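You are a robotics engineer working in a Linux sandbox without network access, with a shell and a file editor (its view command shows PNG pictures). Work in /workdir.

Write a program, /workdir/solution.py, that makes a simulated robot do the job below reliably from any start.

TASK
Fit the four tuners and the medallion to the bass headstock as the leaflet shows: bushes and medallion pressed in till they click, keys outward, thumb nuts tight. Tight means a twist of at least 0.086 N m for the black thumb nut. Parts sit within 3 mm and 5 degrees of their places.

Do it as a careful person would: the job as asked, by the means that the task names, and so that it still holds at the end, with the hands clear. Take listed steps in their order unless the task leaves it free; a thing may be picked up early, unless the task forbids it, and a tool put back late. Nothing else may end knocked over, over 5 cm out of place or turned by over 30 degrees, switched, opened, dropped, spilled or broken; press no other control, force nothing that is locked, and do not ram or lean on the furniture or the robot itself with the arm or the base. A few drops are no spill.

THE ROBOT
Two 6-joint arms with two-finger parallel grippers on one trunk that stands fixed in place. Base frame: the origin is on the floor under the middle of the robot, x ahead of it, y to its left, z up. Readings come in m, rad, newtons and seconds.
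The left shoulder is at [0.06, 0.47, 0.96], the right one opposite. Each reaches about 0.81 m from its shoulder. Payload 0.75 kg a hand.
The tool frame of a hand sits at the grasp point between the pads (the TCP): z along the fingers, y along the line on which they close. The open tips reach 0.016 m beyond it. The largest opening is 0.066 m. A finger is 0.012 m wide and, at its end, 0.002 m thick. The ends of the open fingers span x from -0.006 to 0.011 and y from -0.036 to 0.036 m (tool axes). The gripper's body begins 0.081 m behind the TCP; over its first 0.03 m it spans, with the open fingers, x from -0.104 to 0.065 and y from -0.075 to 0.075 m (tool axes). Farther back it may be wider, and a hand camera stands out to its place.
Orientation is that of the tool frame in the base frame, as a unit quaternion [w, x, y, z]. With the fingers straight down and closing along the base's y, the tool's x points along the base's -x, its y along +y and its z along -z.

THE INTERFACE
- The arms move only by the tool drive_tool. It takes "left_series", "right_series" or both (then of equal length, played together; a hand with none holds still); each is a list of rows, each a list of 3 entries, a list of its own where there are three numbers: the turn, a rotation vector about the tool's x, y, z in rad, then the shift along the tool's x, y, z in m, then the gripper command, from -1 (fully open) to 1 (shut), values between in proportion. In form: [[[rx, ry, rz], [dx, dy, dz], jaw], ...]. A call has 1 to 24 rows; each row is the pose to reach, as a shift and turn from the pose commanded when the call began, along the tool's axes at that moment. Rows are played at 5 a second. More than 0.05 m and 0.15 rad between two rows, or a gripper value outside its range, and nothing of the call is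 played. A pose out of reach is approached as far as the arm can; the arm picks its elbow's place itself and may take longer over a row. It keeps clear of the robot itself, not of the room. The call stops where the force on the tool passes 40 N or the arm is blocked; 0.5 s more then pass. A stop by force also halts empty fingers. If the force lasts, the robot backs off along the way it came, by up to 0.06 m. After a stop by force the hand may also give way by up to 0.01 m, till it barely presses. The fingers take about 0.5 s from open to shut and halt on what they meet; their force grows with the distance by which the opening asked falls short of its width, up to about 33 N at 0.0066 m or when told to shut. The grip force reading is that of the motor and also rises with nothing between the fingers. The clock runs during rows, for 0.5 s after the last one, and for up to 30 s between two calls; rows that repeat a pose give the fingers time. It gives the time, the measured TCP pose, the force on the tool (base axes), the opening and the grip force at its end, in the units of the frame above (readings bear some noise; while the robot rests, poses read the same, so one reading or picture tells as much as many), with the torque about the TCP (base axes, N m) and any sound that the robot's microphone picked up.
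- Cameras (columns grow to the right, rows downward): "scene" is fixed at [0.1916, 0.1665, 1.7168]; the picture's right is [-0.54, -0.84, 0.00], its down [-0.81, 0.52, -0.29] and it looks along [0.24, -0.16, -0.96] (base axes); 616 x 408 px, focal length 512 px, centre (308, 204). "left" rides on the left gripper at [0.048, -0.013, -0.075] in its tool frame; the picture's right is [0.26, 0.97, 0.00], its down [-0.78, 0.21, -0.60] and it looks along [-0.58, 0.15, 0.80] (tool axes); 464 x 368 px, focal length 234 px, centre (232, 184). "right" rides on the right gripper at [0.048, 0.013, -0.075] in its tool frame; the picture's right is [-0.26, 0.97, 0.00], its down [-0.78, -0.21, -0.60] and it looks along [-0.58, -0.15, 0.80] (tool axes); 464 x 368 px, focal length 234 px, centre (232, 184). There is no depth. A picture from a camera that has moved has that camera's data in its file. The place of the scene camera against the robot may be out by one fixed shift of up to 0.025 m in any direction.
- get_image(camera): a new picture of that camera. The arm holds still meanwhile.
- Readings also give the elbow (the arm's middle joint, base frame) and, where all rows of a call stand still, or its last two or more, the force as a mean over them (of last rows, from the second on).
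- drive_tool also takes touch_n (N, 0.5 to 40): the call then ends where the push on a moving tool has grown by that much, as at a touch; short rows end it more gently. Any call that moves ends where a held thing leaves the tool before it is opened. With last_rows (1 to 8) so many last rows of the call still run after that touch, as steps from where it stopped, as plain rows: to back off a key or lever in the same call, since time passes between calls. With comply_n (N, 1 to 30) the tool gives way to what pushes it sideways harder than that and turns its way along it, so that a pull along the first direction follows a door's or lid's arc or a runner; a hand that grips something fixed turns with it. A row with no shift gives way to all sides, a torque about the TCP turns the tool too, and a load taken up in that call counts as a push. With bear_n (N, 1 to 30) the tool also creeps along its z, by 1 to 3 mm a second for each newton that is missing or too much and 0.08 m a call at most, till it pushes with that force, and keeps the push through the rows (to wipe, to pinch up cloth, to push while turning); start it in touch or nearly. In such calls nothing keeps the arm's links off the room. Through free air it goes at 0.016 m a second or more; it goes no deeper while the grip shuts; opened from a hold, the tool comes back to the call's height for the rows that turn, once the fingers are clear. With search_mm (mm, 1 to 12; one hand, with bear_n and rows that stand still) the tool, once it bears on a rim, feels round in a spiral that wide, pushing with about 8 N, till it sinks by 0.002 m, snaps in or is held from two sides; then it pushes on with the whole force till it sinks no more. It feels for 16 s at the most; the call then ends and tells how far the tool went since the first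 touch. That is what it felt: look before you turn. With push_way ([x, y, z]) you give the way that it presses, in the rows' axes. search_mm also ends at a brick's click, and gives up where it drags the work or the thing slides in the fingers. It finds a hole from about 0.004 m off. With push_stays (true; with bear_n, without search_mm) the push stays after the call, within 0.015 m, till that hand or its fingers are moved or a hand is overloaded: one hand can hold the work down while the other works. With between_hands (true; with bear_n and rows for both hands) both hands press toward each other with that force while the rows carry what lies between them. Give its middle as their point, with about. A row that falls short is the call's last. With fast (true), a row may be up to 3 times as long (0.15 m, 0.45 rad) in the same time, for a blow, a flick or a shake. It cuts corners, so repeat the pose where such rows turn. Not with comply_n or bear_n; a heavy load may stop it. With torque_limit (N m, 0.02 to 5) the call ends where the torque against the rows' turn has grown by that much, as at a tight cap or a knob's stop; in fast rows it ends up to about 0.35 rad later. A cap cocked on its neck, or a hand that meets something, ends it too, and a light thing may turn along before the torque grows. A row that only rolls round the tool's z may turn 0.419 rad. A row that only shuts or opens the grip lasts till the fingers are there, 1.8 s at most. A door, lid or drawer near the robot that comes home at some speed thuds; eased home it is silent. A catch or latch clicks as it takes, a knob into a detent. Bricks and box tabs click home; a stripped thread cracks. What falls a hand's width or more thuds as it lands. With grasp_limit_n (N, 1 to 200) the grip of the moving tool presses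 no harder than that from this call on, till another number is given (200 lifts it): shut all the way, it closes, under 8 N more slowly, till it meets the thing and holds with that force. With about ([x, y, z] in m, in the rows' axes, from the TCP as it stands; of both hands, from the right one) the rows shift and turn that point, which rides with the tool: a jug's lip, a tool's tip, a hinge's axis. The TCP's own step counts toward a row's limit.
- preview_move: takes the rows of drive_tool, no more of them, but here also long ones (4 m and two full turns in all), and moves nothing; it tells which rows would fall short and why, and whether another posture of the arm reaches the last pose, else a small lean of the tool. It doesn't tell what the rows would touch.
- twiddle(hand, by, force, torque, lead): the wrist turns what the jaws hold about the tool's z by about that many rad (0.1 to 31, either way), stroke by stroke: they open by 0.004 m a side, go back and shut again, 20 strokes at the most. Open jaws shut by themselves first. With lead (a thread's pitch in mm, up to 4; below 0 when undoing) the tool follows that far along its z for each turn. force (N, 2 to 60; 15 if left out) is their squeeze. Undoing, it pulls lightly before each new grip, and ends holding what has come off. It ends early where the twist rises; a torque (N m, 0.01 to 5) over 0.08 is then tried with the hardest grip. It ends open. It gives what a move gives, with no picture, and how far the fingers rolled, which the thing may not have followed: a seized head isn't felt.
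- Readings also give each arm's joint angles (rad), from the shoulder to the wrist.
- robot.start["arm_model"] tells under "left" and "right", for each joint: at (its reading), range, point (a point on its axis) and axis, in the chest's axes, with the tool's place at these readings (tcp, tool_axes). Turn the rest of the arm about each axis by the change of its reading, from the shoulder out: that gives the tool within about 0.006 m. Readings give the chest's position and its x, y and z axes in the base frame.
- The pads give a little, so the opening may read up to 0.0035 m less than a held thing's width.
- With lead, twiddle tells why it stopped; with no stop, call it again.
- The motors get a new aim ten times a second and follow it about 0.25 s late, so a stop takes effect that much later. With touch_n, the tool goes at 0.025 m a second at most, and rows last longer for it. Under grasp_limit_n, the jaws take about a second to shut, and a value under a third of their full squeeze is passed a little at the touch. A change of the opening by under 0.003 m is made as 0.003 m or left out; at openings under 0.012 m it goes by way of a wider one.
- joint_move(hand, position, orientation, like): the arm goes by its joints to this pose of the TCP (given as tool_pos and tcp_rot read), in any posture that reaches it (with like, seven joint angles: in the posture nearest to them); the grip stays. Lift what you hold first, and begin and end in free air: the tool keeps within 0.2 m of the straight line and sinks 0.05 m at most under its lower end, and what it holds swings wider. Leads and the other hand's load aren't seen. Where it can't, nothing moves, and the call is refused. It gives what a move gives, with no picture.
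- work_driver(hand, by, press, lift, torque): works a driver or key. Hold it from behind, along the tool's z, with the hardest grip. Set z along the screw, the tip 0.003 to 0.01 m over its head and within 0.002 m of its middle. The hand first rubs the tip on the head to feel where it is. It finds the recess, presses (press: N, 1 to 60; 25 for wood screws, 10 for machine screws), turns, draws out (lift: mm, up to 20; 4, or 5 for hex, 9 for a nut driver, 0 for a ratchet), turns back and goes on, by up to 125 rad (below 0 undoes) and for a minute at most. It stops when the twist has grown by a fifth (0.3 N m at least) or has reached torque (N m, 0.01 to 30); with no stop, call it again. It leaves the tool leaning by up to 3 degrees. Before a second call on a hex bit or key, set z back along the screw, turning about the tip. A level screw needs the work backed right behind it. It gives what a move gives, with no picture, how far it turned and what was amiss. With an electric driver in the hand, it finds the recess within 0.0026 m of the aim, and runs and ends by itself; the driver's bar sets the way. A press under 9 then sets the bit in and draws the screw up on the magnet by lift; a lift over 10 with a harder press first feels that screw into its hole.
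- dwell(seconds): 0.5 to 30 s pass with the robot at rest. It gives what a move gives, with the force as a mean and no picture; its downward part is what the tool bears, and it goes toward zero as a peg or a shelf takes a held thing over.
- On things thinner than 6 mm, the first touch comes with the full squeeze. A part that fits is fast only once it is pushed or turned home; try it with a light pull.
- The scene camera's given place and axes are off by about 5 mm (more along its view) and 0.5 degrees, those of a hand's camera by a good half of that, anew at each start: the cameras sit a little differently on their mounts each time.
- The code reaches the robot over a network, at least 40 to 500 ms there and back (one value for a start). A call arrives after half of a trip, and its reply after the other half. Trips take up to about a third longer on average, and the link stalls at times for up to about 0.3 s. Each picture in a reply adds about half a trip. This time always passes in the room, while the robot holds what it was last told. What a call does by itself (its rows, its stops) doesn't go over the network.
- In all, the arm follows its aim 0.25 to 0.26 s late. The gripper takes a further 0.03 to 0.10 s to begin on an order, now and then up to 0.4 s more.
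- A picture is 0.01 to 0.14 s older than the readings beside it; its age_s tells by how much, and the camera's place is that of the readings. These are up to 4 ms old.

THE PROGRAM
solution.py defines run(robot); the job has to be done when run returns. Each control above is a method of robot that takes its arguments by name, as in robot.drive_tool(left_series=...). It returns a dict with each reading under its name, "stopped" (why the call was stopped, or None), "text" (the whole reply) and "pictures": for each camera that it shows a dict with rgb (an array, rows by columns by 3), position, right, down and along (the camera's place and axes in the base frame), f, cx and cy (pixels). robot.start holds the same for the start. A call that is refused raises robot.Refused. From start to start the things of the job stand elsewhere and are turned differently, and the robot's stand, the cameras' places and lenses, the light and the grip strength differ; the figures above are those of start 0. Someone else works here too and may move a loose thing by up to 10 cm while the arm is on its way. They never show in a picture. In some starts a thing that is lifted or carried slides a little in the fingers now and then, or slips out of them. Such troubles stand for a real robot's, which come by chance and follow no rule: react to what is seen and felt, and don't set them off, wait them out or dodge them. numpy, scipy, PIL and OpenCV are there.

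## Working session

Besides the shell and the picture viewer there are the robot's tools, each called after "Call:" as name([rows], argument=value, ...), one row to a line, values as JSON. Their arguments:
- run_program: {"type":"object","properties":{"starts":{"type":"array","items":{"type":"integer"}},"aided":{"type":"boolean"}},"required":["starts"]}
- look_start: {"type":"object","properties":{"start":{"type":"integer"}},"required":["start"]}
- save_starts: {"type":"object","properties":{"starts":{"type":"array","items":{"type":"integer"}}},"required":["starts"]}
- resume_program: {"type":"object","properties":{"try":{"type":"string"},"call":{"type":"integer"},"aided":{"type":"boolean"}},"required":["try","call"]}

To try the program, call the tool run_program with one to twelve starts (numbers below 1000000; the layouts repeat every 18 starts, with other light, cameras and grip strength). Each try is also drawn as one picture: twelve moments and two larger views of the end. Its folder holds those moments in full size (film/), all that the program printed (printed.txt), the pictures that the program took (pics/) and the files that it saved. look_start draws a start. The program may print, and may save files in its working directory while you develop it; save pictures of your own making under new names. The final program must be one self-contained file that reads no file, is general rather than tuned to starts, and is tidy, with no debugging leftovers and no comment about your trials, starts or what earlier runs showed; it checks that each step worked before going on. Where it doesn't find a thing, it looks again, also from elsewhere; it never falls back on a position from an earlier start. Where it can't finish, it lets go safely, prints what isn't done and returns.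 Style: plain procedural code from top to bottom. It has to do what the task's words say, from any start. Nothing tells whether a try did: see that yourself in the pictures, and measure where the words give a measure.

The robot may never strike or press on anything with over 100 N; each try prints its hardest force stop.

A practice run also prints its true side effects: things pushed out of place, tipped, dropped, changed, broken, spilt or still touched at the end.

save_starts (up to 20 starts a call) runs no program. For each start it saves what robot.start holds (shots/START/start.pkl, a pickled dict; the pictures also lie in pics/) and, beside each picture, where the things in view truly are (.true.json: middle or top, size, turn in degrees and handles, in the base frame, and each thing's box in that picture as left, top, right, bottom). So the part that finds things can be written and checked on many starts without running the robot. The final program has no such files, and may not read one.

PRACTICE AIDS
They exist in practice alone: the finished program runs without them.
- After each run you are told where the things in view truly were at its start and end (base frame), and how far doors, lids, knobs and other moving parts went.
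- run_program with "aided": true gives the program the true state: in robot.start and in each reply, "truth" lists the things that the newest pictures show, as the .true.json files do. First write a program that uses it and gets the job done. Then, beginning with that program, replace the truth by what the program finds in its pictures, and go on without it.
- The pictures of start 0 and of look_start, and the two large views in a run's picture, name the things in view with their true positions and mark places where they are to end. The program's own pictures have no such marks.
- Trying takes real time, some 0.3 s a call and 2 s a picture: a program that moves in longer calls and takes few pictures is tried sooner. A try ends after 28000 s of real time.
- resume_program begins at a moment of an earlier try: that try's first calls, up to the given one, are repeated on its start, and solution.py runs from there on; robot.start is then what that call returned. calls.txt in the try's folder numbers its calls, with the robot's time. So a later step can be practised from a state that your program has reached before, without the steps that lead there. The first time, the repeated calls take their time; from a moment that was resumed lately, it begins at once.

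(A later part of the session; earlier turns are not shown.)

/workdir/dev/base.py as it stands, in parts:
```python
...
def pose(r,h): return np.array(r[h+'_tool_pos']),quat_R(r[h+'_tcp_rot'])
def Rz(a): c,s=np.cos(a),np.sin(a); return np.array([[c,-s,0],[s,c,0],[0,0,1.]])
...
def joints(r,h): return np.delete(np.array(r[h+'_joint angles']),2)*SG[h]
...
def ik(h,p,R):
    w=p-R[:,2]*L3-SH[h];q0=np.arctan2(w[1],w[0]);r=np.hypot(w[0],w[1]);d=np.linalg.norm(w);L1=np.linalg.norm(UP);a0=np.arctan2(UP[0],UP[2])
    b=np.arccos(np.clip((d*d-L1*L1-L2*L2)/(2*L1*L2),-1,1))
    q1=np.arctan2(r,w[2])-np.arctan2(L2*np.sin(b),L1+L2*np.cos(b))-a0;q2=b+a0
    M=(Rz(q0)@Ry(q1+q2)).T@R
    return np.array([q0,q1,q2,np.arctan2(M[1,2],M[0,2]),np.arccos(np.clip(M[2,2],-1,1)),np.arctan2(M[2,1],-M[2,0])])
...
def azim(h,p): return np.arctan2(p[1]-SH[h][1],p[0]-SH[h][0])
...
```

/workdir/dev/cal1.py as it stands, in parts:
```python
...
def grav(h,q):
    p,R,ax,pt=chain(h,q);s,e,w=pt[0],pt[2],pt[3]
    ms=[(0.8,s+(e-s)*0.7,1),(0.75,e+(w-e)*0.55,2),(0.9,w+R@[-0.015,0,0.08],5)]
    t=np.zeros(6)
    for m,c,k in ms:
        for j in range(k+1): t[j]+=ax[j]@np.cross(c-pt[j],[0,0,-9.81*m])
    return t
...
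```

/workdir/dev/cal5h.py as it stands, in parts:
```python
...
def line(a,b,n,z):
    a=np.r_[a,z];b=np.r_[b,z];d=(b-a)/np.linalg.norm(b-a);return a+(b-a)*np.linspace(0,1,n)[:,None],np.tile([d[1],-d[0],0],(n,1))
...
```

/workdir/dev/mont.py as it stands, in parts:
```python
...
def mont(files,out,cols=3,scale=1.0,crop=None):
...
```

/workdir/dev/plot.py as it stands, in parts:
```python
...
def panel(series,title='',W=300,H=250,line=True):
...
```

View /workdir/v/m.png

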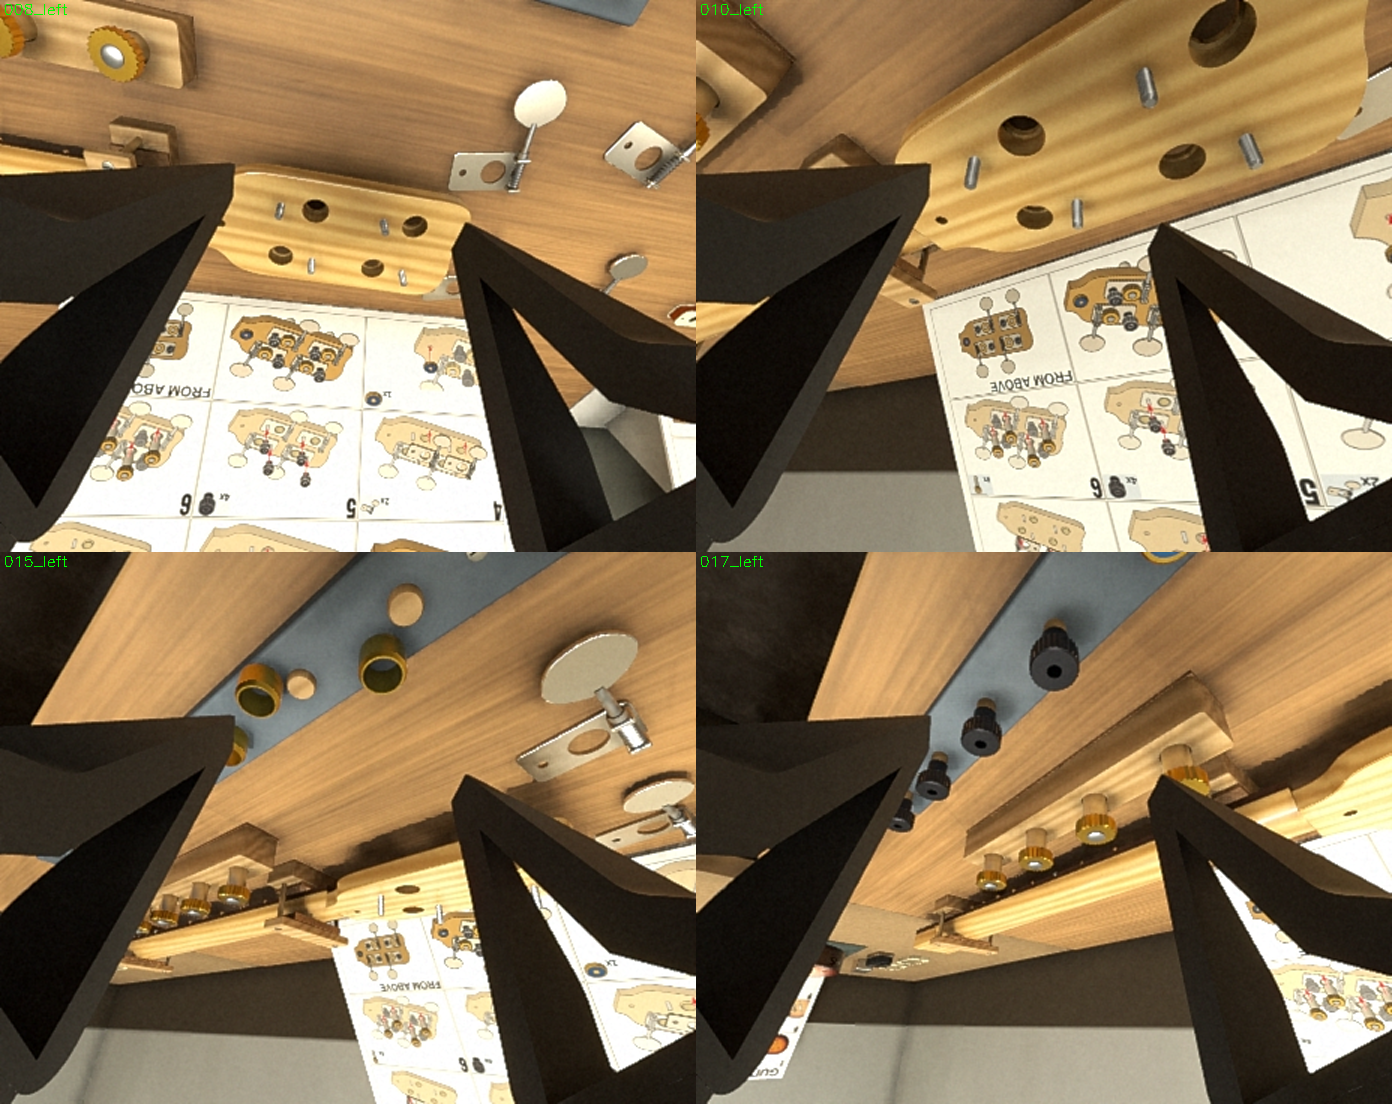

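```bash
cd /workdir/dev; cat cal1.py | head -30; echo ----; tail -25 cal5.py; echo ----; tail -22 none.txt; python3 -c "
import numpy as np; np.set_printoptions(precision=1,suppress=True,linewidth=200); print(np.load('outline.npy').T)"
```

```text
from base import *
from scipy.optimize import least_squares
import sys
an=np.linspace(0,2*np.pi,24,endpoint=False);CI=np.stack([np.cos(an),np.sin(an),0*an],1)
def shape(t):
    c=np.array(t['centre'])*[1,1,0];n=t['name']
    if n=='brass bush': rz=[(0.00875,0.75),(0.00875,0.764)]
    elif n=='black thumb nut': rz=[(0.009,0.776),(0.009,0.768),(0.0055,0.757)]
    else: return None
    return np.vstack([c+CI*r+[0,0,z] for r,z in rz])
def mount(L,h):
    C=[];M=[]
    for e in L:
        p,R=pose(e['r'],h);pic=e['pic'];C.append(R.T@(pic['position']-p));M.append(R.T@np.array([pic['right'],pic['down'],pic['along']]).T)
    return np.median(C,0),Rot.from_matrix(M).mean().as_matrix()
def grav(h,q):
    p,R,ax,pt=chain(h,q);s,e,w=pt[0],pt[2],pt[3]
    ms=[(0.8,s+(e-s)*0.7,1),(0.75,e+(w-e)*0.55,2),(0.9,w+R@[-0.015,0,0.08],5)]
    t=np.zeros(6)
    for m,c,k in ms:
        for j in range(k+1): t[j]+=ax[j]@np.cross(c-pt[j],[0,0,-9.81*m])
    return t
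def camera(h,q,x,C0,M0):
    p,R=fk(h,q+x[:6]+x[12:18]*grav(h,q));return p+R@(C0+x[6:9]),R@Rot.from_rotvec(x[9:12]).as_matrix()@M0
def proj(P,C,M,f=234.5):
    q=(P-C)@M;return q[...,:2]/q[...,2:]*f+[232,184]
if __name__=='__main__':
  out={}
  for run in('007_start0','007_start1','007_start8'):
    LL=pickle.load(open(f'/workdir/runs/{run}/log.pkl','rb'))
----
        P=model(g)[0];dP=[model(g+np.eye(len(g))[i]*0.01)[0] for i in range(len(g))];n=X.size+len(g)
        H=np.diag(1/np.r_[np.tile(SIG,len(keys)),GS]**2);b=H@np.r_[X.ravel(),g-G0];keep=[]
        for k,key in enumerate(keys):
            h=key[1];x=X[k];idx=np.r_[k*20:k*20+20,X.size:n]
            for e in D[key]:
                c=cam(h,e,x,e['dq']);r=res(e,P,c,x);e['res']=r
                if not len(r): continue
                J=np.array([(res(e,P,cam(h,e,x+d,e['dq']),x+d)-r)/1e-5 for d in np.eye(20)*1e-5]+[(res(e,p,c,x)-r)/0.01 for p in dP]).T
                K=np.array([(res(e,P,cam(h,e,x,e['dq']+d),x)-r)/1e-5 for d in np.eye(6)*1e-5]).T
                sc=max(0.3,2*np.median(abs(r)));w=1/(1+(r/sc)**2)/0.5**2
                A=np.linalg.inv(K.T@(K*w[:,None])+np.diag(1/NS**2));B=K.T@(J*w[:,None]);a=K.T@(w*r)+e['dq']/NS**2;e['sd']=np.sqrt(np.diag(A))
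                H[np.ix_(idx,idx)]+=J.T@(J*w[:,None])-B.T@A@B;b[idx]+=J.T@(w*r)-B.T@A@a;keep.append((e,A,B,a,idx))
        d=-np.linalg.solve(H,b);X+=d[:X.size].reshape(X.shape);g+=d[X.size:]
        for e,A,B,a,idx in keep: e['dq']-=A@(a+B@d[idx])
    for k,key in enumerate(keys):
        for e in D[key]: e['cam']=cam(key[1],e,X[k],e['dq'])
sd=np.sqrt(np.diag(np.linalg.inv(H)))
np.set_printoptions(precision=2,formatter={'float':lambda x:'%5.2f'%x})
for k,key in enumerate(keys):
    r=np.concatenate([e['res'] for e in D[key]]);x=X[k];s=sd[k*20:]
    print(key,len(r),'med %.3f'%np.median(abs(r)),'off',np.degrees(x[:6]),'cam',x[6:9]*1e3,'+-',s[6:9]*1e3,np.degrees(x[9:12]),'\n     flex',np.degrees(x[12:18]),'lens%',x[18:]*100)
    for e in D[key]: e['x']=x;del e['img']
print({n:round(float(v),2) for n,v in zip(names,g)});print((O+ON*g[20:,None]).round(1).tolist())
for a,b,c in zip(D[keys[0]],D[keys[2]],D[keys[4]]): print(a['q'][3:],a['g'][[3,5]],np.degrees(a['dq']),np.degrees(b['dq']),np.degrees(c['dq']))
pickle.dump(D,open(f'cal5.pkl','wb'))
----
('007_start0', 'left') 4734 med 0.360 off [-1.49 -0.3   1.2   4.29 -2.03 -0.77] cam [-1.59  0.27  1.28] +- [0.11 0.28 0.35] [ 0.06  0.01 -0.02] 
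     flex [ 0.   -0.01 -0.03  0.12  0.33 -3.3 ] extra [0. 0. 0. 0. 0. 0.]
('007_start0', 'right') 2111 med 0.302 off [-0.45 -0.39  0.02  0.87  1.28  2.21] cam [-0.63  5.1   6.48] +- [0.17 0.3  0.52] [ 0.15 -0.01 -0.01] 
     flex [ 0.    0.01 -0.05 -0.33  1.02  0.27] extra [0. 0. 0. 0. 0. 0.]
('007_start1', 'left') 4546 med 0.383 off [ 1.2  -0.26  0.17 -2.09  0.39 -4.36] cam [-3.52  0.68 10.12] +- [0.11 0.27 0.34] [-0.21 -0.02 -0.1 ] 
     flex [ 0.   -0.04  0.17  0.78  0.31  4.11] extra [0. 0. 0. 0. 0. 0.]
('007_start1', 'right') 2263 med 0.438 off [-0.04  1.41 -0.8   2.35 -1.45 -0.63] cam [ -1.15  -1.64 -13.69] +- [0.17 0.3  0.48] [-0.21  0.9   0.  ] 
     flex [ 0.   -0.06  0.24 -3.87 -4.07 -1.37] extra [0. 0. 0. 0. 0. 0.]
('007_start8', 'left') 4728 med 0.336 off [-0.23 -0.07 -0.21  1.84  1.01  0.96] cam [-1.21  0.85  5.44] +- [0.11 0.29 0.36] [-0.46 -0.3   0.02] 
     flex [ 0.   -0.03  0.05  1.84  1.61 -0.1 ] extra [0. 0. 0. 0. 0. 0.]
('007_start8', 'right') 2185 med 0.254 off [ 0.71 -0.62  1.14 -1.45 -1.12 -1.35] cam [-2.49 -2.59  7.34] +- [0.15 0.28 0.48] [ 0.06 -0.02 -0.01] 
     flex [ 0.    0.02 -0.12  0.3   0.1  -1.19] extra [0. 0. 0. 0. 0. 0.]
{'hx': 532.98, 'hy': 64.27, 'hz': 782.31, 'a': 21.11, 'b': 35.12, 'c': 9.99, 'r': 8.85, 'my': -87.37, 'mr': 2.8, 'sx0': 341.86, 'sx1': 379.82, 'sy0': -242.85, 'sy1': 202.25, 'sz': 746.38, 'nr': 9.68, 'nz': 767.74, 'pr': 10.79, 'pz': 790.05, 'br': 7.3, 'bz': 764.0}
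[[-21.0, -104.2], [-22.9, -93.9], [-26.8, -86.7], [-34.1, -80.4], [-39.0, -72.6], [-41.3, -62.5], [-42.0, -50.0], [-42.6, -25.0], [-42.7, -0.0], [-42.8, 30.0], [-43.1, 50.0], [-43.2, 60.0], [-42.5, 68.8], [-39.9, 76.4], [-34.6, 81.0], [-26.3, 82.6], [-15.1, 80.8], [-3.8, 80.4], [6.1, 82.0], [16.2, 83.7], [27.5, 82.5], [34.4, 79.8], [39.5, 74.8], [42.0, 68.7], [43.0, 60.0], [42.9, 50.0], [42.7, 30.0], [42.7, -0.0], [42.8, -25.0], [42.6, -50.0], [41.9, -62.6], [39.2, -73.0], [33.4, -81.2], [26.8, -87.3], [23.0, -94.1], [21.2, -104.2]]
[[ -21.   -22.7  -26.5  -33.8  -38.7  -41.1  -41.9  -42.4  -42.6  -42.6  -42.9  -43.   -42.3  -39.7  -34.5  -26.3  -15.1   -3.7    6.2   16.2   27.5   34.4   39.6   42.1   43.1   42.9   42.6   42.6
    42.6   42.3   41.6   38.9   33.2   26.4   22.6   20.9]
 [-104.2  -93.9  -86.5  -80.1  -72.5  -62.5  -50.   -25.    -0.    30.    50.    60.    68.8   76.2   80.8   82.5   80.7   80.2   81.8   83.6   82.4   79.8   74.9   68.7   60.    50.    30.    -0.
   -25.   -50.   -62.5  -72.8  -81.   -87.   -94.  -104.2]]
```

```bash
cd /workdir; python3 - <<'E'
import json,glob
d=json.load(open(glob.glob('shots/0/**/*scene.true.json',recursive=True)[0]))
print(type(d))
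L=d if isinstance(d,list) else d.get('things',d)
seen=set()
for t in L:
    if t['name'] not in seen: seen.add(t['name']); print(t)
E
head -5 runs/007_start0/calls.txt | cut -c1-250
```

```text
<class 'dict'>
{'name': 'tuner plate', 'centre': [0.455, 0.162, 0.746], 'size': [0.065, 0.078, 0.012], 'yaw': -78.0, 'tilt': 0, 'foot_top_z': [0.74, 0.753]}
{'name': 'geared string post', 'centre': [0.441, -0.069, 0.769], 'size': [0.023, 0.023, 0.051], 'yaw': -90.0, 'tilt': 0, 'foot_top_z': [0.743, 0.794], 'box': [338, 170, 350, 184]}
{'name': 'brass bush', 'centre': [0.361, 0.18, 0.757], 'size': [0.018, 0.017, 0.014], 'yaw': -90.0, 'tilt': 0, 'foot_top_z': [0.75, 0.764], 'box': [251, 279, 262, 290]}
{'name': 'black thumb nut', 'centre': [0.361, -0.07, 0.766], 'size': [0.018, 0.017, 0.019], 'yaw': -90.0, 'tilt': 0, 'foot_top_z': [0.757, 0.776], 'box': [362, 207, 372, 217]}
1 2.2 s drive_tool
2 3.8 s drive_tool
3 3.9 s get_image
4 5.5 s drive_tool
5 5.6 s get_image
```

```bash
cd /workdir/dev; python3 - <<'E'
from cal1 import *
D=pickle.load(open('cal5.pkl','rb'))
for k,L in D.items():
    e=L[0];C0,M0=e['mount'];x=e['x']
    print(k,'given',C0*1e3,'fit',(C0+x[6:9])*1e3,np.degrees(Rot.from_matrix(M0).as_rotvec()),np.degrees(x[9:12]), list(e.keys()) if k==list(D)[0] else '')
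ims=[]
for s in range(0,8):
    st=pickle.load(open(f'../shots/{s}/start.pkl','rb'))
    pic=st['pictures']['left'];p,R=pose(st,'left')
    print(s,R.T@(pic['position']-p)*1e3,pic['f'])
    ims.append(pic['rgb'][80:220,100:360,::-1].copy())
from mont import mont
mont(ims,'/workdir/v/m.png',4,1.3)
E
```

```text
('007_start0', 'left') given [ 48.0355 -12.5724 -75.0905] fit [ 46.5031 -12.8088 -72.8406] [-31.168  -23.9844  72.5079] [-0.1163 -0.0719 -0.0189] ['rgb', 'q', 'cam', 'truth', 'mount', 'r', 'b', 'm', 'free', 'g', 'dir', 'dq', 'obs', 'res', 'sd', 'x']
('007_start0', 'right') given [ 48.5378  12.6698 -74.6233] fit [ 48.0403  16.9378 -71.8284] [-25.6767 -33.3962 100.8629] [-0.022   0.0685 -0.0013] 
('007_start1', 'left') given [ 48.1991 -13.1861 -74.9259] fit [ 45.0458 -11.3255 -67.3656] [-31.1457 -24.0043  72.4773] [ 0.0674 -0.0562 -0.0993] 
('007_start1', 'right') given [ 48.152   13.3857 -74.9293] fit [ 46.9416  12.9378 -73.0592] [-25.6515 -33.3431 100.854 ] [ 0.0103 -0.0612 -0.0109] 
('007_start8', 'left') given [ 48.709  -13.1675 -74.8372] fit [ 48.0746 -11.3884 -74.9103] [-31.1209 -23.9592  72.3648] [-0.1928 -0.2107  0.0064] 
('007_start8', 'right') given [ 47.8391  13.4185 -75.1294] fit [ 45.2921  11.1963 -69.9424] [-25.7153 -33.3793 100.7145] [ 0.1401 -0.0251 -0.013 ] 
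0 [ 48.6744 -12.2966 -74.7735] 234.5
1 [ 47.8994 -12.4399 -74.8517] 234.5
2 [ 47.3227 -12.9445 -74.8183] 234.5
3 [ 48.7763 -12.5936 -75.1681] 234.5
4 [ 48.1437 -13.4421 -74.6645] 234.5
5 [ 47.4039 -12.729  -75.5138] 234.5
6 [ 49.0749 -12.4966 -74.9645] 234.5
7 [ 47.7783 -12.1912 -75.0831] 234.5
```

View /workdir/v/m.png

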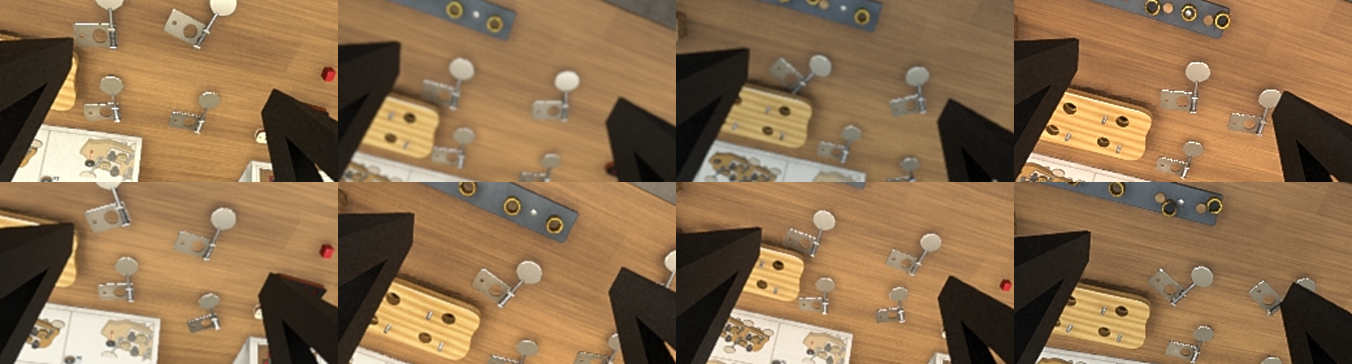

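```bash
cd /workdir/dev; cat > fr1.py <<'E'
from cal1 import *
import glob
np.set_printoptions(precision=1,formatter={'float':lambda x:'%6.1f'%x})
for f in sorted(glob.glob('../runs/007*/log.pkl')):
    L=pickle.load(open(f,'rb'))
    for h in('left','right'):
        M=[e for e in L if e['kind']=='move' and e['h']==h]
        qc=np.array([ik(h,e['p'],e['R']) for e in M]);q=np.array([ik(h,*pose(e['r'],h)) for e in M]);g=np.array([grav(h,x) for x in q])
        d=np.diff(qc,axis=0);e=(q-qc)[1:]*1e3;g=g[1:]
        print(f,h)
        for j in range(6):
            m=abs(d[:,j])>0.04
            if m.sum()<4: continue
            s=np.sign(d[m,j]);G=g[m,j]
            A=np.c_[G,-s,-s*abs(G)] if j in(1,2,4) else np.c_[-s]
            c=np.linalg.lstsq(A,e[m,j],rcond=None)[0]
            print('  j',j,'n',m.sum(),'coef',c,'rms %.2f'%np.std(e[m,j]-A@c),'g',G.min().round(2),G.max().round(2))
E
python3 fr1.py
```

```text
../runs/007_start0/log.pkl left
  j 0 n 20 coef [  -0.3] rms 2.66 g 0.0 0.0
  j 1 n 22 coef [   1.6  -10.0    2.6] rms 6.47 g 4.17 10.45
  j 2 n 23 coef [  -2.1   11.1   -2.2] rms 11.95 g 2.65 4.24
  j 4 n 21 coef [  35.7   -3.8   24.7] rms 8.04 g -0.08 0.4
  j 5 n 10 coef [   2.8] rms 3.11 g -0.02 0.01
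../runs/007_start0/log.pkl right
  j 0 n 10 coef [  -0.7] rms 4.37 g 0.0 0.0
  j 1 n 10 coef [   1.1    7.3    0.7] rms 7.16 g 3.6 10.05
  j 2 n 13 coef [   0.1   15.8   -2.1] rms 13.25 g 2.65 4.21
  j 4 n 14 coef [   0.0   -1.9   38.7] rms 9.51 g 0.09 0.41
  j 5 n 5 coef [   3.2] rms 6.25 g 0.0 0.02
../runs/007_start1/log.pkl left
  j 0 n 20 coef [  -1.8] rms 3.22 g 0.0 0.0
  j 1 n 22 coef [   1.0    0.1    1.5] rms 8.32 g 4.19 10.43
  j 2 n 23 coef [   0.9   10.7   -1.3] rms 16.84 g 2.64 4.24
  j 4 n 21 coef [   7.7    7.4   -0.9] rms 9.13 g -0.08 0.4
  j 5 n 10 coef [   3.7] rms 2.15 g -0.02 0.01
../runs/007_start1/log.pkl right
  j 0 n 10 coef [  -0.9] rms 2.94 g 0.0 0.0
  j 1 n 10 coef [   0.7    6.7    0.6] rms 4.94 g 3.63 10.02
  j 2 n 13 coef [  -0.7   -8.9    4.2] rms 9.38 g 2.68 4.24
  j 4 n 14 coef [  11.8   -0.5   23.4] rms 6.47 g 0.09 0.42
  j 5 n 5 coef [   3.1] rms 0.92 g 0.0 0.02
../runs/007_start8/log.pkl left
  j 0 n 20 coef [  -0.4] rms 2.19 g 0.0 0.0
  j 1 n 22 coef [   1.6   -1.9    1.6] rms 6.16 g 4.19 10.46
  j 2 n 23 coef [  -2.0    5.7   -1.2] rms 10.62 g 2.64 4.24
  j 4 n 21 coef [  26.8   -2.5   19.0] rms 7.74 g -0.08 0.4
  j 5 n 10 coef [   4.9] rms 3.97 g -0.02 0.01
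../runs/007_start8/log.pkl right
  j 0 n 10 coef [  -0.2] rms 2.48 g 0.0 0.0
  j 1 n 10 coef [   1.2   -0.6    1.6] rms 3.14 g 3.61 10.01
  j 2 n 13 coef [  -1.2   -3.7    2.5] rms 5.90 g 2.66 4.21
  j 4 n 14 coef [  12.0    0.9   19.4] rms 3.67 g 0.1 0.41
  j 5 n 5 coef [   3.3] rms 0.80 g 0.0 0.02
```

```bash
cd /workdir/dev; cat sysid.py; cat plot.py | head -30; for r in 005_start1 006_start1; do echo == $r; sed -n '/^def run/,$p' ../runs/$r/solution.py; done
```

```text
from base import *
from plot import panel
from mont import mont
P=[]
for run in ('004_start1','004_start2'):
    L=pickle.load(open(f'/workdir/runs/{run}/log.pkl','rb'))[1:]
    n=len(L)//3
    for b in range(3):
        B=L[b*n:(b+1)*n];h=B[0]['h']
        qc=np.array([ik(h,e['p'],e['R']) for e in B]);q=np.array([joints(e['r'],h) for e in B])
        q2=np.array([ik(h,*pose(e['r'],h)) for e in B])
        tau=np.array([jac(h,qq).T@np.r_[e['r'][h+'_wrist_force'],e['r'][h+'_ft_torque']] for qq,e in zip(q,B)])
        print(run,b,'ik-q',(q2-q).mean(0)*1e3,(q2-q).std(0)*1e3)
        K=[np.polyfit((q-qc)[:,j],tau[:,j],1) for j in range(6)]
        print('  K',np.array(K).T, 'res',np.array([np.std(np.polyval(K[j],(q-qc)[:,j])-tau[:,j]) for j in range(6)]))
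        print('  lo',(q-qc).min(0)*1e3,'hi',(q-qc).max(0)*1e3)
        if b!=1:
            for j in range(6): P.append(panel([(np.arange(n),(qc[:,j]-qc[0,j])*1e3),(np.arange(n),(q[:,j]-qc[0,j])*1e3)],f'{run} {b} j{j}',W=500,H=200))
mont(P,'/workdir/v/m.png',3)
import numpy as np, cv2
COL=[(200,0,0),(0,0,220),(0,150,0),(180,0,180),(0,140,200),(120,120,0),(0,0,0),(120,120,120)]
def panel(series,title='',W=300,H=250,line=True):
    im=np.full((H,W,3),255,np.uint8)
    X=np.concatenate([np.asarray(s[0],float) for s in series]);Y=np.concatenate([np.asarray(s[1],float) for s in series])
    x0,x1,y0,y1=X.min(),X.max()+1e-9,Y.min(),Y.max()+1e-9
    f=lambda x,y:(int(35+(x-x0)/(x1-x0)*(W-45)),int(H-18-(y-y0)/(y1-y0)*(H-38)))
    if y0<0<y1: cv2.line(im,f(x0,0),f(x1,0),(200,200,200))
    if x0<0<x1: cv2.line(im,f(0,y0),f(0,y1),(200,200,200))
    for k,s in enumerate(series):
        P=[f(x,y) for x,y in zip(s[0],s[1])]
        for i,p in enumerate(P):
            cv2.circle(im,p,2,COL[k%8],-1)
            if i and line: cv2.line(im,P[i-1],p,COL[k%8],1,cv2.LINE_AA)
    for t,p in(('%.3g'%y1,(0,26)),('%.3g'%y0,(0,H-18)),('%.3g'%x0,(30,H-4)),('%.3g'%x1,(W-45,H-4)),(title,(60,12))): cv2.putText(im,t,p,0,0.38,(0,0,0),1,cv2.LINE_AA)
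    return im
== 005_start1
def run(robot):
    init(robot)
    go('right',[0.30,-0.30,1.0],DOWN,quiet=True)
    h='left';p=np.array([0.50,0.08,0.90]);lean=0.35
    a=azim(h,p);R=att(a,lean);go(h,p+[0,0,0.04],R,quiet=True);go(h,p,R,step=0.01,quiet=True)
    for u in(Rz(a)[:,0],Rz(a)[:,1],np.array([0,0,-1.])):
        for s in [1]*20+[-1]*25:
            p=p+u*0.0003*s
            go(h,p,hold=0,quiet=True)
    for k in range(10):
        p=p+[0,0,1e-5]
        go(h,p,hold=0,quiet=True)
    save()
== 006_start1
def run(robot):
    init(robot)
    go('right',[0.30,-0.30,1.0],DOWN,quiet=True)
    h='left';p=np.array([0.50,0.08,0.90]);lean=0.35
    a=azim(h,p);R=att(a,lean);go(h,p+[0,0,0.04],R,quiet=True);go(h,p,R,step=0.01,quiet=True)
    u=Rz(a)[:,1]
    for mode in range(4):
        for s in [1]*20+[-1]*20:
            d=u*0.0003*s;p=p+d;dl=list(R.T@d);z=[0,0,0]
            if mode==0: r=robot.drive_tool(left_series=[[[0,0,0.04],dl,-1],[z,dl,-1]])
            if mode==1: r=robot.drive_tool(left_series=[[z,dl,-1]],touch_n=30)
            if mode==2: r=robot.drive_tool(left_series=[[z,dl,-1]]*3)
            if mode==3:
                q=Rot.from_matrix(R).as_quat()
                r=robot.joint_move(hand=h,position=list(p),orientation=[q[3],q[0],q[1],q[2]])
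            LOG.append(dict(kind='move',h=h,p=p,R=R,r=strip(r)))
        print(r['text'][-300:],r['time'])
    save()
```

```bash
cd /workdir/dev; cat > fr2.py <<'E'
from base import *
from plot import panel
from mont import mont
P=[]
B=pickle.load(open(f'/workdir/runs/005_start1/log.pkl','rb'))[2:];h='left';n=len(B)
qc=np.array([ik(h,e['p'],e['R']) for e in B]);q=np.array([joints(e['r'],h) for e in B])
for j in (0,1,2,4): P.append(panel([(np.arange(n),(qc[:,j]-qc[0,j])*1e3),(np.arange(n),(q[:,j]-qc[0,j])*1e3)],f'j{j}',W=650,H=200))
A=Rz(azim(h,B[0]['p']));pc=np.array([e['p'] for e in B])@A;pm=np.array([pose(e['r'],h)[0] for e in B])@A
for j in range(3): P.append(panel([(np.arange(n),(pc[:,j]-pc[0,j])*1e3),(np.arange(n),(pm[:,j]-pc[0,j])*1e3)],'rtz'[j],W=650,H=200))
mont(P,'/workdir/v/m.png',2)
print(B[5]['r'])
E
python3 fr2.py
```

```text
{'stopped': None, 'text': "time: 10.1\nleft_tool_pos: [0.5002, 0.0801, 0.8996]\nleft_tcp_rot: [0.16, 0.348, 0.922, -0.06]\nleft_wrist_force: [-8.1, 6.3, -0.8]\nleft_ft_torque: [-0.07, -0.15, 0.0]\nleft_finger_gap: 0.066\nleft_finger_force: 0.0\nleft_joint angles: [0.724, 0.656, 0.0, 1.164, -0.002, 0.979, 0.003]\nleft_elbow: [0.2321, 0.317, 1.1621]\nright_tool_pos: [0.2997, -0.3003, 0.9995]\nright_tcp_rot: [-0.004, 0.0, 1.0, 0.0]\nright_wrist_force: [3.5, 2.5, 0.6]\nright_ft_torque: [-0.09, 0.05, 0.0]\nright_finger_gap: 0.066\nright_finger_force: 0.1\nright_joint angles: [0.613, -0.187, 0.0, 1.981, 0.005, 1.354, 0.611]\nright_elbow: [0.062, -0.468, 1.266]\nleft joints allow a turn about the tool's z of: [2.967, -2.967]\nchest position: [-0.0001, 0.0001, 0.9599]\nchest axes: [[1.0, 0.0, 0.0], [0.0, 1.0, 0.0], [0.0, 0.0, 1.0]]", 'time': 10.1, 'left_tool_pos': [0.5002, 0.0801, 0.8996], 'left_tcp_rot': [0.16, 0.348, 0.922, -0.06], 'left_wrist_force':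 [-8.1, 6.3, -0.8], 'left_ft_torque': [-0.07, -0.15, 0.0], 'left_finger_gap': 0.066, 'left_finger_force': 0.0, 'left_joint angles': [0.724, 0.656, 0.0, 1.164, -0.002, 0.979, 0.003], 'left_elbow': [0.2321, 0.317, 1.1621], 'right_tool_pos': [0.2997, -0.3003, 0.9995], 'right_tcp_rot': [-0.004, 0.0, 1.0, 0.0], 'right_wrist_force': [3.5, 2.5, 0.6], 'right_ft_torque': [-0.09, 0.05, 0.0], 'right_finger_gap': 0.066, 'right_finger_force': 0.1, 'right_joint angles': [0.613, -0.187, 0.0, 1.981, 0.005, 1.354, 0.611], 'right_elbow': [0.062, -0.468, 1.266], "left joints allow a turn about the tool's z of": [2.967, -2.967], 'chest position': [-0.0001, 0.0001, 0.9599], 'chest axes': [[1.0, 0.0, 0.0], [0.0, 1.0, 0.0], [0.0, 0.0, 1.0]]}
```

View /workdir/v/m.png

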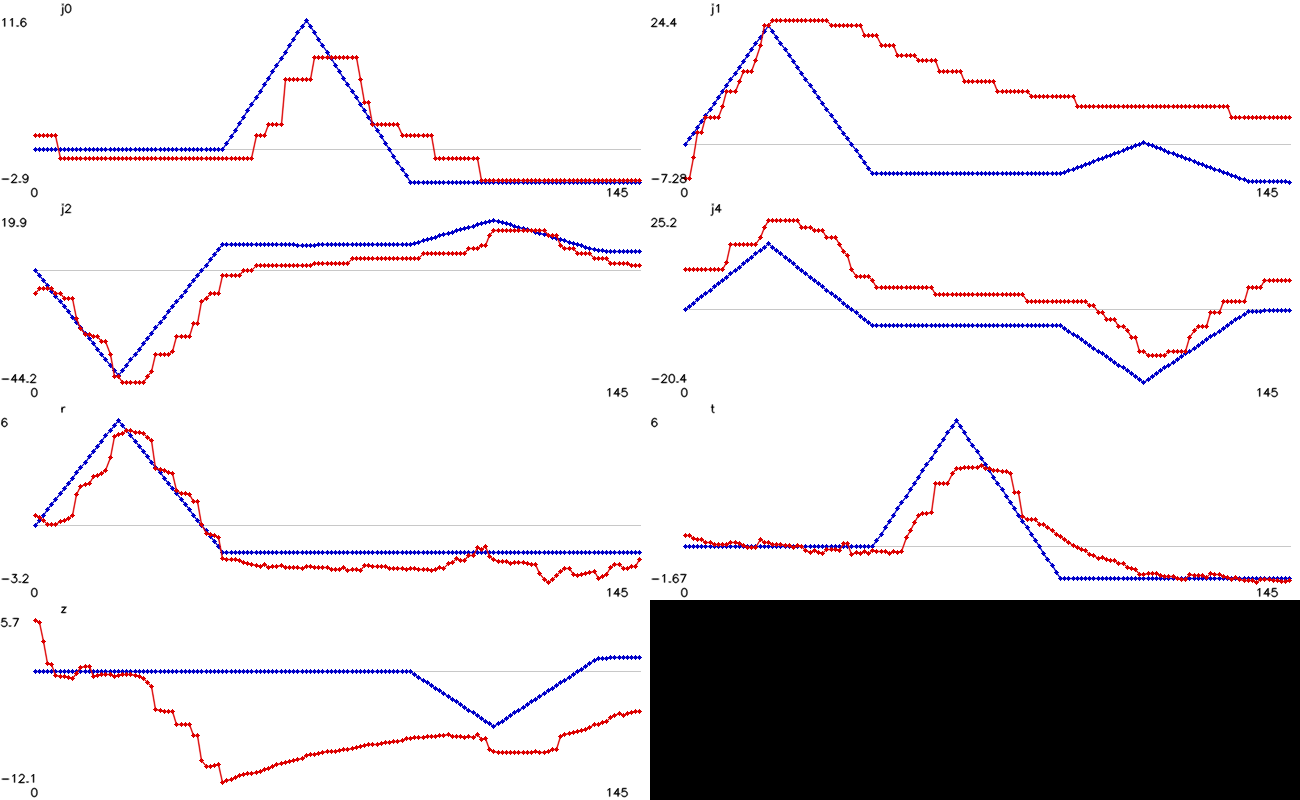

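```bash
cd /workdir/dev; cat > fr3.py <<'E'
from base import *
from plot import panel
from mont import mont
P=[]
B=pickle.load(open(f'/workdir/runs/006_start1/log.pkl','rb'))[2:];h='left';n=len(B)
A=Rz(azim(h,B[0]['p']));pc=np.array([e['p'] for e in B])@A;pm=np.array([pose(e['r'],h)[0] for e in B])@A
for j in range(3): P.append(panel([(np.arange(n),(pc[:,j]-pc[0,j])*1e3),(np.arange(n),(pm[:,j]-pc[0,j])*1e3)],'rtz'[j],W=1200,H=200))
mont(P,'/workdir/v/m.png',1)
E
python3 fr3.py; cat ../runs/007_start0/pics/043_left.json
```

```text
{"position": [0.5268, 0.0983, 0.9247], "right": [-0.5896, -0.8075, 0.0174], "down": [-0.7743, 0.5713, 0.272], "along": [-0.2297, 0.1469, -0.9622], "f": 234.5, "cx": 232.0, "cy": 184.0, "age_s": 0.038}
```

View /workdir/v/m.png

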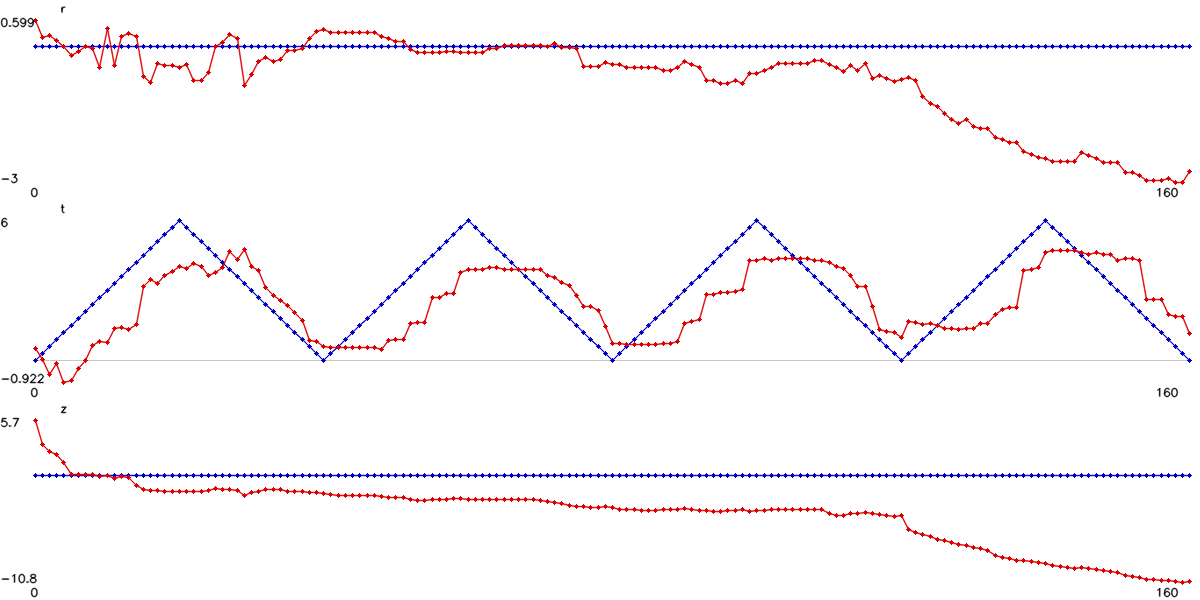

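```bash
mkdir -p /workdir/src; cd /workdir/src; cat > a_kin.py <<'E'
"""Fits the bushes, tuner plates, thumb nuts, string posts and the medallion to the bass headstock."""
import cv2
import numpy as np
from scipy.interpolate import CubicSpline
from scipy.spatial.transform import Rotation

MM = 0.001
DEG = np.pi / 180
UP = np.array([0.0, 0.0, 1.0])
HANDS = ("left", "right")

# ---------------------------------------------------------------- the arms

SHOULDER = {"left": np.array([0.06, 0.47, 0.96]), "right": np.array([0.06, -0.47, 0.96])}
SIDE = {"left": 1, "right": -1}
JOINT_SIGNS = {"left": np.array([-1, 1, 1, -1, 1, -1]), "right": np.ones(6)}
UPPER_ARM = np.array([0.0595, 0.0, 0.3])
FOREARM = 0.3
HAND_LENGTH = 0.1997
REACH = 0.592
FULL_GAP = 0.066
FLIP = 165 * DEG

state = {}


def rot_y(angle):
    c, s = np.cos(angle), np.sin(angle)
    return np.array([[c, 0, s], [0, 1, 0], [-s, 0, c]])


def rot_z(angle):
    c, s = np.cos(angle), np.sin(angle)
    return np.array([[c, -s, 0], [s, c, 0], [0, 0, 1]])


def rot(vector):
    return cv2.Rodrigues(np.array(vector, float))[0]


def rotvec(matrix):
    return Rotation.from_matrix(matrix).as_rotvec()


def norm(vector):
    return np.linalg.norm(vector, axis=-1)


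def wrap(angle):
    return (angle + np.pi) % (2 * np.pi) - np.pi


def chain(hand, q):
    """The TCP's place and axes at the joint angles q, and its Jacobian."""
    frames = [rot_z(q[0])]
    for turn, angle in zip((rot_y, rot_y, rot_z, rot_y, rot_z), q[1:]):
        frames.append(frames[-1] @ turn(angle))
    elbow = SHOULDER[hand] + frames[1] @ UPPER_ARM
    wrist = elbow + frames[2][:, 2] * FOREARM
    place = wrist + frames[5][:, 2] * HAND_LENGTH
    axes = np.array([frame[:, k] for frame, k in zip(frames, (2, 1, 1, 2, 1, 2))])
    pivots = np.array([SHOULDER[hand], SHOULDER[hand], elbow, wrist, wrist, wrist])
    return place, frames[5], np.vstack([np.cross(axes, place - pivots).T, axes.T])


def forward(hand, q):
    return chain(hand, q)[:2]


def wrist_of(hand, place, axes):
    return place - axes[:, 2] * HAND_LENGTH - SHOULDER[hand]


def inverse(hand, place, axes):
    wrist = wrist_of(hand, place, axes)
    upper, crank = norm(UPPER_ARM), np.arctan2(UPPER_ARM[0], UPPER_ARM[2])
    bend = np.arccos(np.clip((wrist @ wrist - upper**2 - FOREARM**2) / (2 * upper * FOREARM), -1, 1))
    waist = np.arctan2(wrist[1], wrist[0])
    lift = (np.arctan2(norm(wrist[:2]), wrist[2]) - crank
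            - np.arctan2(FOREARM * np.sin(bend), upper + FOREARM * np.cos(bend)))
    m = (rot_z(waist) @ rot_y(lift + bend + crank)).T @ axes
    return np.array([waist, lift, bend + crank, np.arctan2(m[1, 2], m[0, 2]),
                     np.arccos(np.clip(m[2, 2], -1, 1)), np.arctan2(m[2, 1], -m[2, 0])])


def bearing(hand, place):
    return np.arctan2(place[1] - SHOULDER[hand][1], place[0] - SHOULDER[hand][0])


def attitude(heading, lean, roll):
    """Tool axes: fingers down, leaning by lean toward heading, rolled about themselves."""
    return rot_z(heading) @ rot_y(np.pi - lean) @ rot_z(roll)


def flipped(hand, place, lean):
    """The working attitude: leaning outward with the camera outermost, where it looks straight down."""
    return attitude(bearing(hand, place) + SIDE[hand] * 18 * DEG, lean, np.pi)
E
cat > b_move.py <<'E'


# ---------------------------------------------------------------- moving

def reading(hand, name):
    return np.array(state["reading"][f"{hand}_{name}"])


def read_joints(hand):
    """The joint angles, refined by the finer reading of the TCP's pose."""
    q = np.delete(reading(hand, "joint angles"), 2) * JOINT_SIGNS[hand]
    place, axes, jacobian = chain(hand, q)
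    read_axes = Rotation.from_quat(np.roll(reading(hand, "tcp_rot"), -1)).as_matrix()
    miss = np.r_[reading(hand, "tool_pos") - place, rotvec(read_axes @ axes.T)]
    weighted = jacobian.T * np.repeat([100, 1], 3)
    return q + np.linalg.solve(weighted @ jacobian + np.eye(6), weighted @ miss)


def true_joints(hand):
    return read_joints(hand) + state["errors"][hand][:6]


def tool(hand):
    """Where the TCP truly is."""
    return forward(hand, true_joints(hand))


def play(hand, start, poses, gap=None, **options):
    """Drives the tool by the steps from the pose start to each of the poses."""
    if gap is not None:
        state["gap"][hand] = gap
    jaw = float(np.clip(1 - 2 * state["gap"][hand] / FULL_GAP, -1, 1))
    for first in range(0, len(poses), 24):
        batch = poses[first:first + 24]
        rows = [[rotvec(start[1].T @ axes).tolist(), (start[1].T @ (place - start[0])).tolist(), jaw]
                for place, axes in batch]
        state["reading"] = state["robot"].drive_tool(**{f"{hand}_series": rows}, **options)
        if state["reading"]["stopped"]:
            break
        start = batch[-1]
    return state["reading"]["stopped"]


def follow(hand, path, pace, rest=0, **options):
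    """Follows path, which gives true joint angles for 0 to 1, in rows no longer than pace."""
    count = 1
    while True:
        poses = [forward(hand, path(s) - state["errors"][hand][:6]) for s in np.linspace(0, 1, count + 1)]
        need = max(max(norm(a[0] - b[0]) / pace, norm(rotvec(a[1].T @ b[1])) / 0.14)
                   for a, b in zip(poses, poses[1:]))
        if need <= 1:
            return play(hand, poses[0], poses[1:] + poses[-1:] * rest, **options)
        count = max(count + 1, int(count * need))


def swing(hand, place, axes, pace=0.04, **options):
    """Goes to a pose by the joints."""
    a, b = true_joints(hand), inverse(hand, place, axes)
    return follow(hand, lambda s: a + (b - a) * s, pace, **options)


def slide(hand, place, axes=None, pace=0.01, **options):
    """Goes to a pose in a straight line."""
    here, now = tool(hand)
    turn = np.zeros(3) if axes is None else rotvec(axes @ now.T)
    return follow(hand, lambda s: inverse(hand, here + (place - here) * s, rot(turn * s) @ now), pace, **options)


def set_gap(hand, gap, **options):
    here = tool(hand)
    play(hand, here, [here], gap, **options)
    return float(reading(hand, "finger_gap"))


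def nudge(hand, shift, point=np.zeros(3), **options):
    """Shifts a point of the tool a little by the shoulder and the wrist alone, which sideways step the finest."""
    q = true_joints(hand)
    _, axes, jacobian = chain(hand, q)
    moves = jacobian[:3] + np.cross(jacobian[3:].T, axes @ point).T
    change = np.zeros(6)
    used = [1, 3, 4, 5]
    change[used] = np.linalg.solve(np.vstack([moves, jacobian[5]])[:, used], np.r_[shift, 0])
    return follow(hand, lambda s: q + change * s, 0.003, **options)
E
cat > z_dev.py <<'E'


import pickle, sys
np.set_printoptions(precision=2, suppress=True, linewidth=200)
LOG = []
def begin(robot):
    state.update(robot=robot, reading=robot.start, gap={h: FULL_GAP for h in HANDS}, errors={h: np.zeros(12) for h in HANDS})
def snap(h, tag=''):
    r = state['robot'].get_image(camera=h)
    LOG.append(dict(tag=tag, hand=h, pic=r['pictures'][h], r={k: v for k, v in state['reading'].items() if k not in ('pictures', 'truth')}, truth=r.get('truth')))
    return r
def save(): pickle.dump(LOG, open('log.pkl', 'wb'))
E
cd /workdir; cat > build.sh <<'E'
#!/bin/bash
cd /workdir; cat src/[a-y]_*.py src/z_dev.py > dev/lib.py; cp dev/lib.py solution.py; cat >> solution.py
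E
chmod +x build.sh; ./build.sh </dev/null; cd dev; python3 - <<'E'
from lib import *
for h in HANDS:
  for p in ([0.53,0.06*SIDE[h],0.8],[0.36,0.18*SIDE[h],0.76],[0.55,0.02*SIDE[h],0.8]):
    p=np.array(p)
    for dh in (-18,-10,10,18):
        R=attitude(bearing(h,p)+SIDE[h]*dh*DEG,25*DEG,np.pi);print(h,p,dh,inverse(h,p,R)/DEG,norm(wrist_of(h,p,R)).round(3))
E
```

```text
left [0.53 0.06 0.8 ] -18 [ -38.35   50.83   63.25  -12.66   43.07 -151.73] 0.544
left [0.53 0.06 0.8 ] -10 [ -39.55   50.12   64.64   -7.42   40.92 -163.88] 0.541
left [0.53 0.06 0.8 ] 10 [-42.65  50.12  64.64   7.42  40.92 163.88] 0.541
left [0.53 0.06 0.8 ] 18 [-43.85  50.83  63.25  12.66  43.07 151.73] 0.544
left [0.36 0.18 0.76] -18 [ -39.6    26.79  123.28  -54.83   11.37 -105.2 ] 0.339
left [0.36 0.18 0.76] -10 [ -41.52   26.43  124.09  -46.51    7.25 -122.34] 0.335
left [0.36 0.18 0.76] 10 [-46.54  26.43 124.09  46.51   7.25 122.34] 0.335
left [0.36 0.18 0.76] 18 [-48.45  26.79 123.28  54.83  11.37 105.2 ] 0.339
left [0.55 0.02 0.8 ] -18 [ -40.01   62.16   40.65  -10.56   54.07 -154.99] 0.586
left [0.55 0.02 0.8 ] -10 [ -41.12   61.     42.97   -6.14   51.63 -165.79] 0.583
left [0.55 0.02 0.8 ] 10 [-44.01  61.    42.97   6.14  51.63 165.79] 0.583
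left [0.55 0.02 0.8 ] 18 [-45.12  62.16  40.65  10.56  54.07 154.99] 0.586
right [ 0.53 -0.06  0.8 ] -18 [ 38.35  50.83  63.25  12.66  43.07 151.73] 0.544
right [ 0.53 -0.06  0.8 ] -10 [ 39.55  50.12  64.64   7.42  40.92 163.88] 0.541
right [ 0.53 -0.06  0.8 ] 10 [  42.65   50.12   64.64   -7.42   40.92 -163.88] 0.541
right [ 0.53 -0.06  0.8 ] 18 [  43.85   50.83   63.25  -12.66   43.07 -151.73] 0.544
right [ 0.36 -0.18  0.76] -18 [ 39.6   26.79 123.28  54.83  11.37 105.2 ] 0.339
right [ 0.36 -0.18  0.76] -10 [ 41.52  26.43 124.09  46.51   7.25 122.34] 0.335
right [ 0.36 -0.18  0.76] 10 [  46.54   26.43  124.09  -46.51    7.25 -122.34] 0.335
right [ 0.36 -0.18  0.76] 18 [  48.45   26.79  123.28  -54.83   11.37 -105.2 ] 0.339
right [ 0.55 -0.02  0.8 ] -18 [ 40.01  62.16  40.65  10.56  54.07 154.99] 0.586
right [ 0.55 -0.02  0.8 ] -10 [ 41.12  61.    42.97   6.14  51.63 165.79] 0.583
right [ 0.55 -0.02  0.8 ] 10 [  44.01   61.     42.97   -6.14   51.63 -165.79] 0.583
right [ 0.55 -0.02  0.8 ] 18 [  45.12   62.16   40.65  -10.56   54.07 -154.99] 0.586
```

```bash
cd /workdir; sed -i 's/bearing(hand, place) + SIDE\[hand\] \* 18 \* DEG/bearing(hand, place) - SIDE[hand] * 16 * DEG/' src/a_kin.py; ./build.sh <<'E'
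def run(robot):
    begin(robot)
    swing('right', np.array([0.3,-0.33,1.0]), attitude(0.5,0,0))
    h='left'
    p=np.array([0.45,0.15,0.95]);swing(h,p,flipped(h,p,10*DEG))
    for p,lean in(([0.5,0.1,0.86],5),([0.55,0.02,0.86],24),([0.36,0.15,0.82],5),([0.36,0.03,0.82],24)):
        p=np.array(p);R=flipped(h,p,lean*DEG);A=rot_z(bearing(h,p))
        def show(t): print(t,(tool(h)[0]-p)@A*1e3,rotvec(tool(h)[1]@R.T)/DEG,reading(h,'wrist_force')@A)
        swing(h,p+UP*0.04,R,rest=1);show('swing')
        slide(h,p+UP*0.016,R);show('slide')
        for k in range(6):
            nudge(h,(p-tool(h)[0])*[1,1,0]);show(' nudge')
        for k in range(8):
            nudge(h,(p-tool(h)[0])*[1,1,0]-UP*0.002);show(' down')
    for h in HANDS:
        p=np.array([0.47,0.33*SIDE[h],0.83]);R=flipped(h,p,15*DEG);swing(h,p+UP*0.1,R);swing(h,p,R)
        for g in(66,50,35,24,17,8,0):
            print(set_gap(h,g*MM));play(h,tool(h),[tool(h)]);snap(h,'finger')
        swing(h,p+UP*0.1,R,gap=FULL_GAP)
    save()
E
```

```text
(no output)
```

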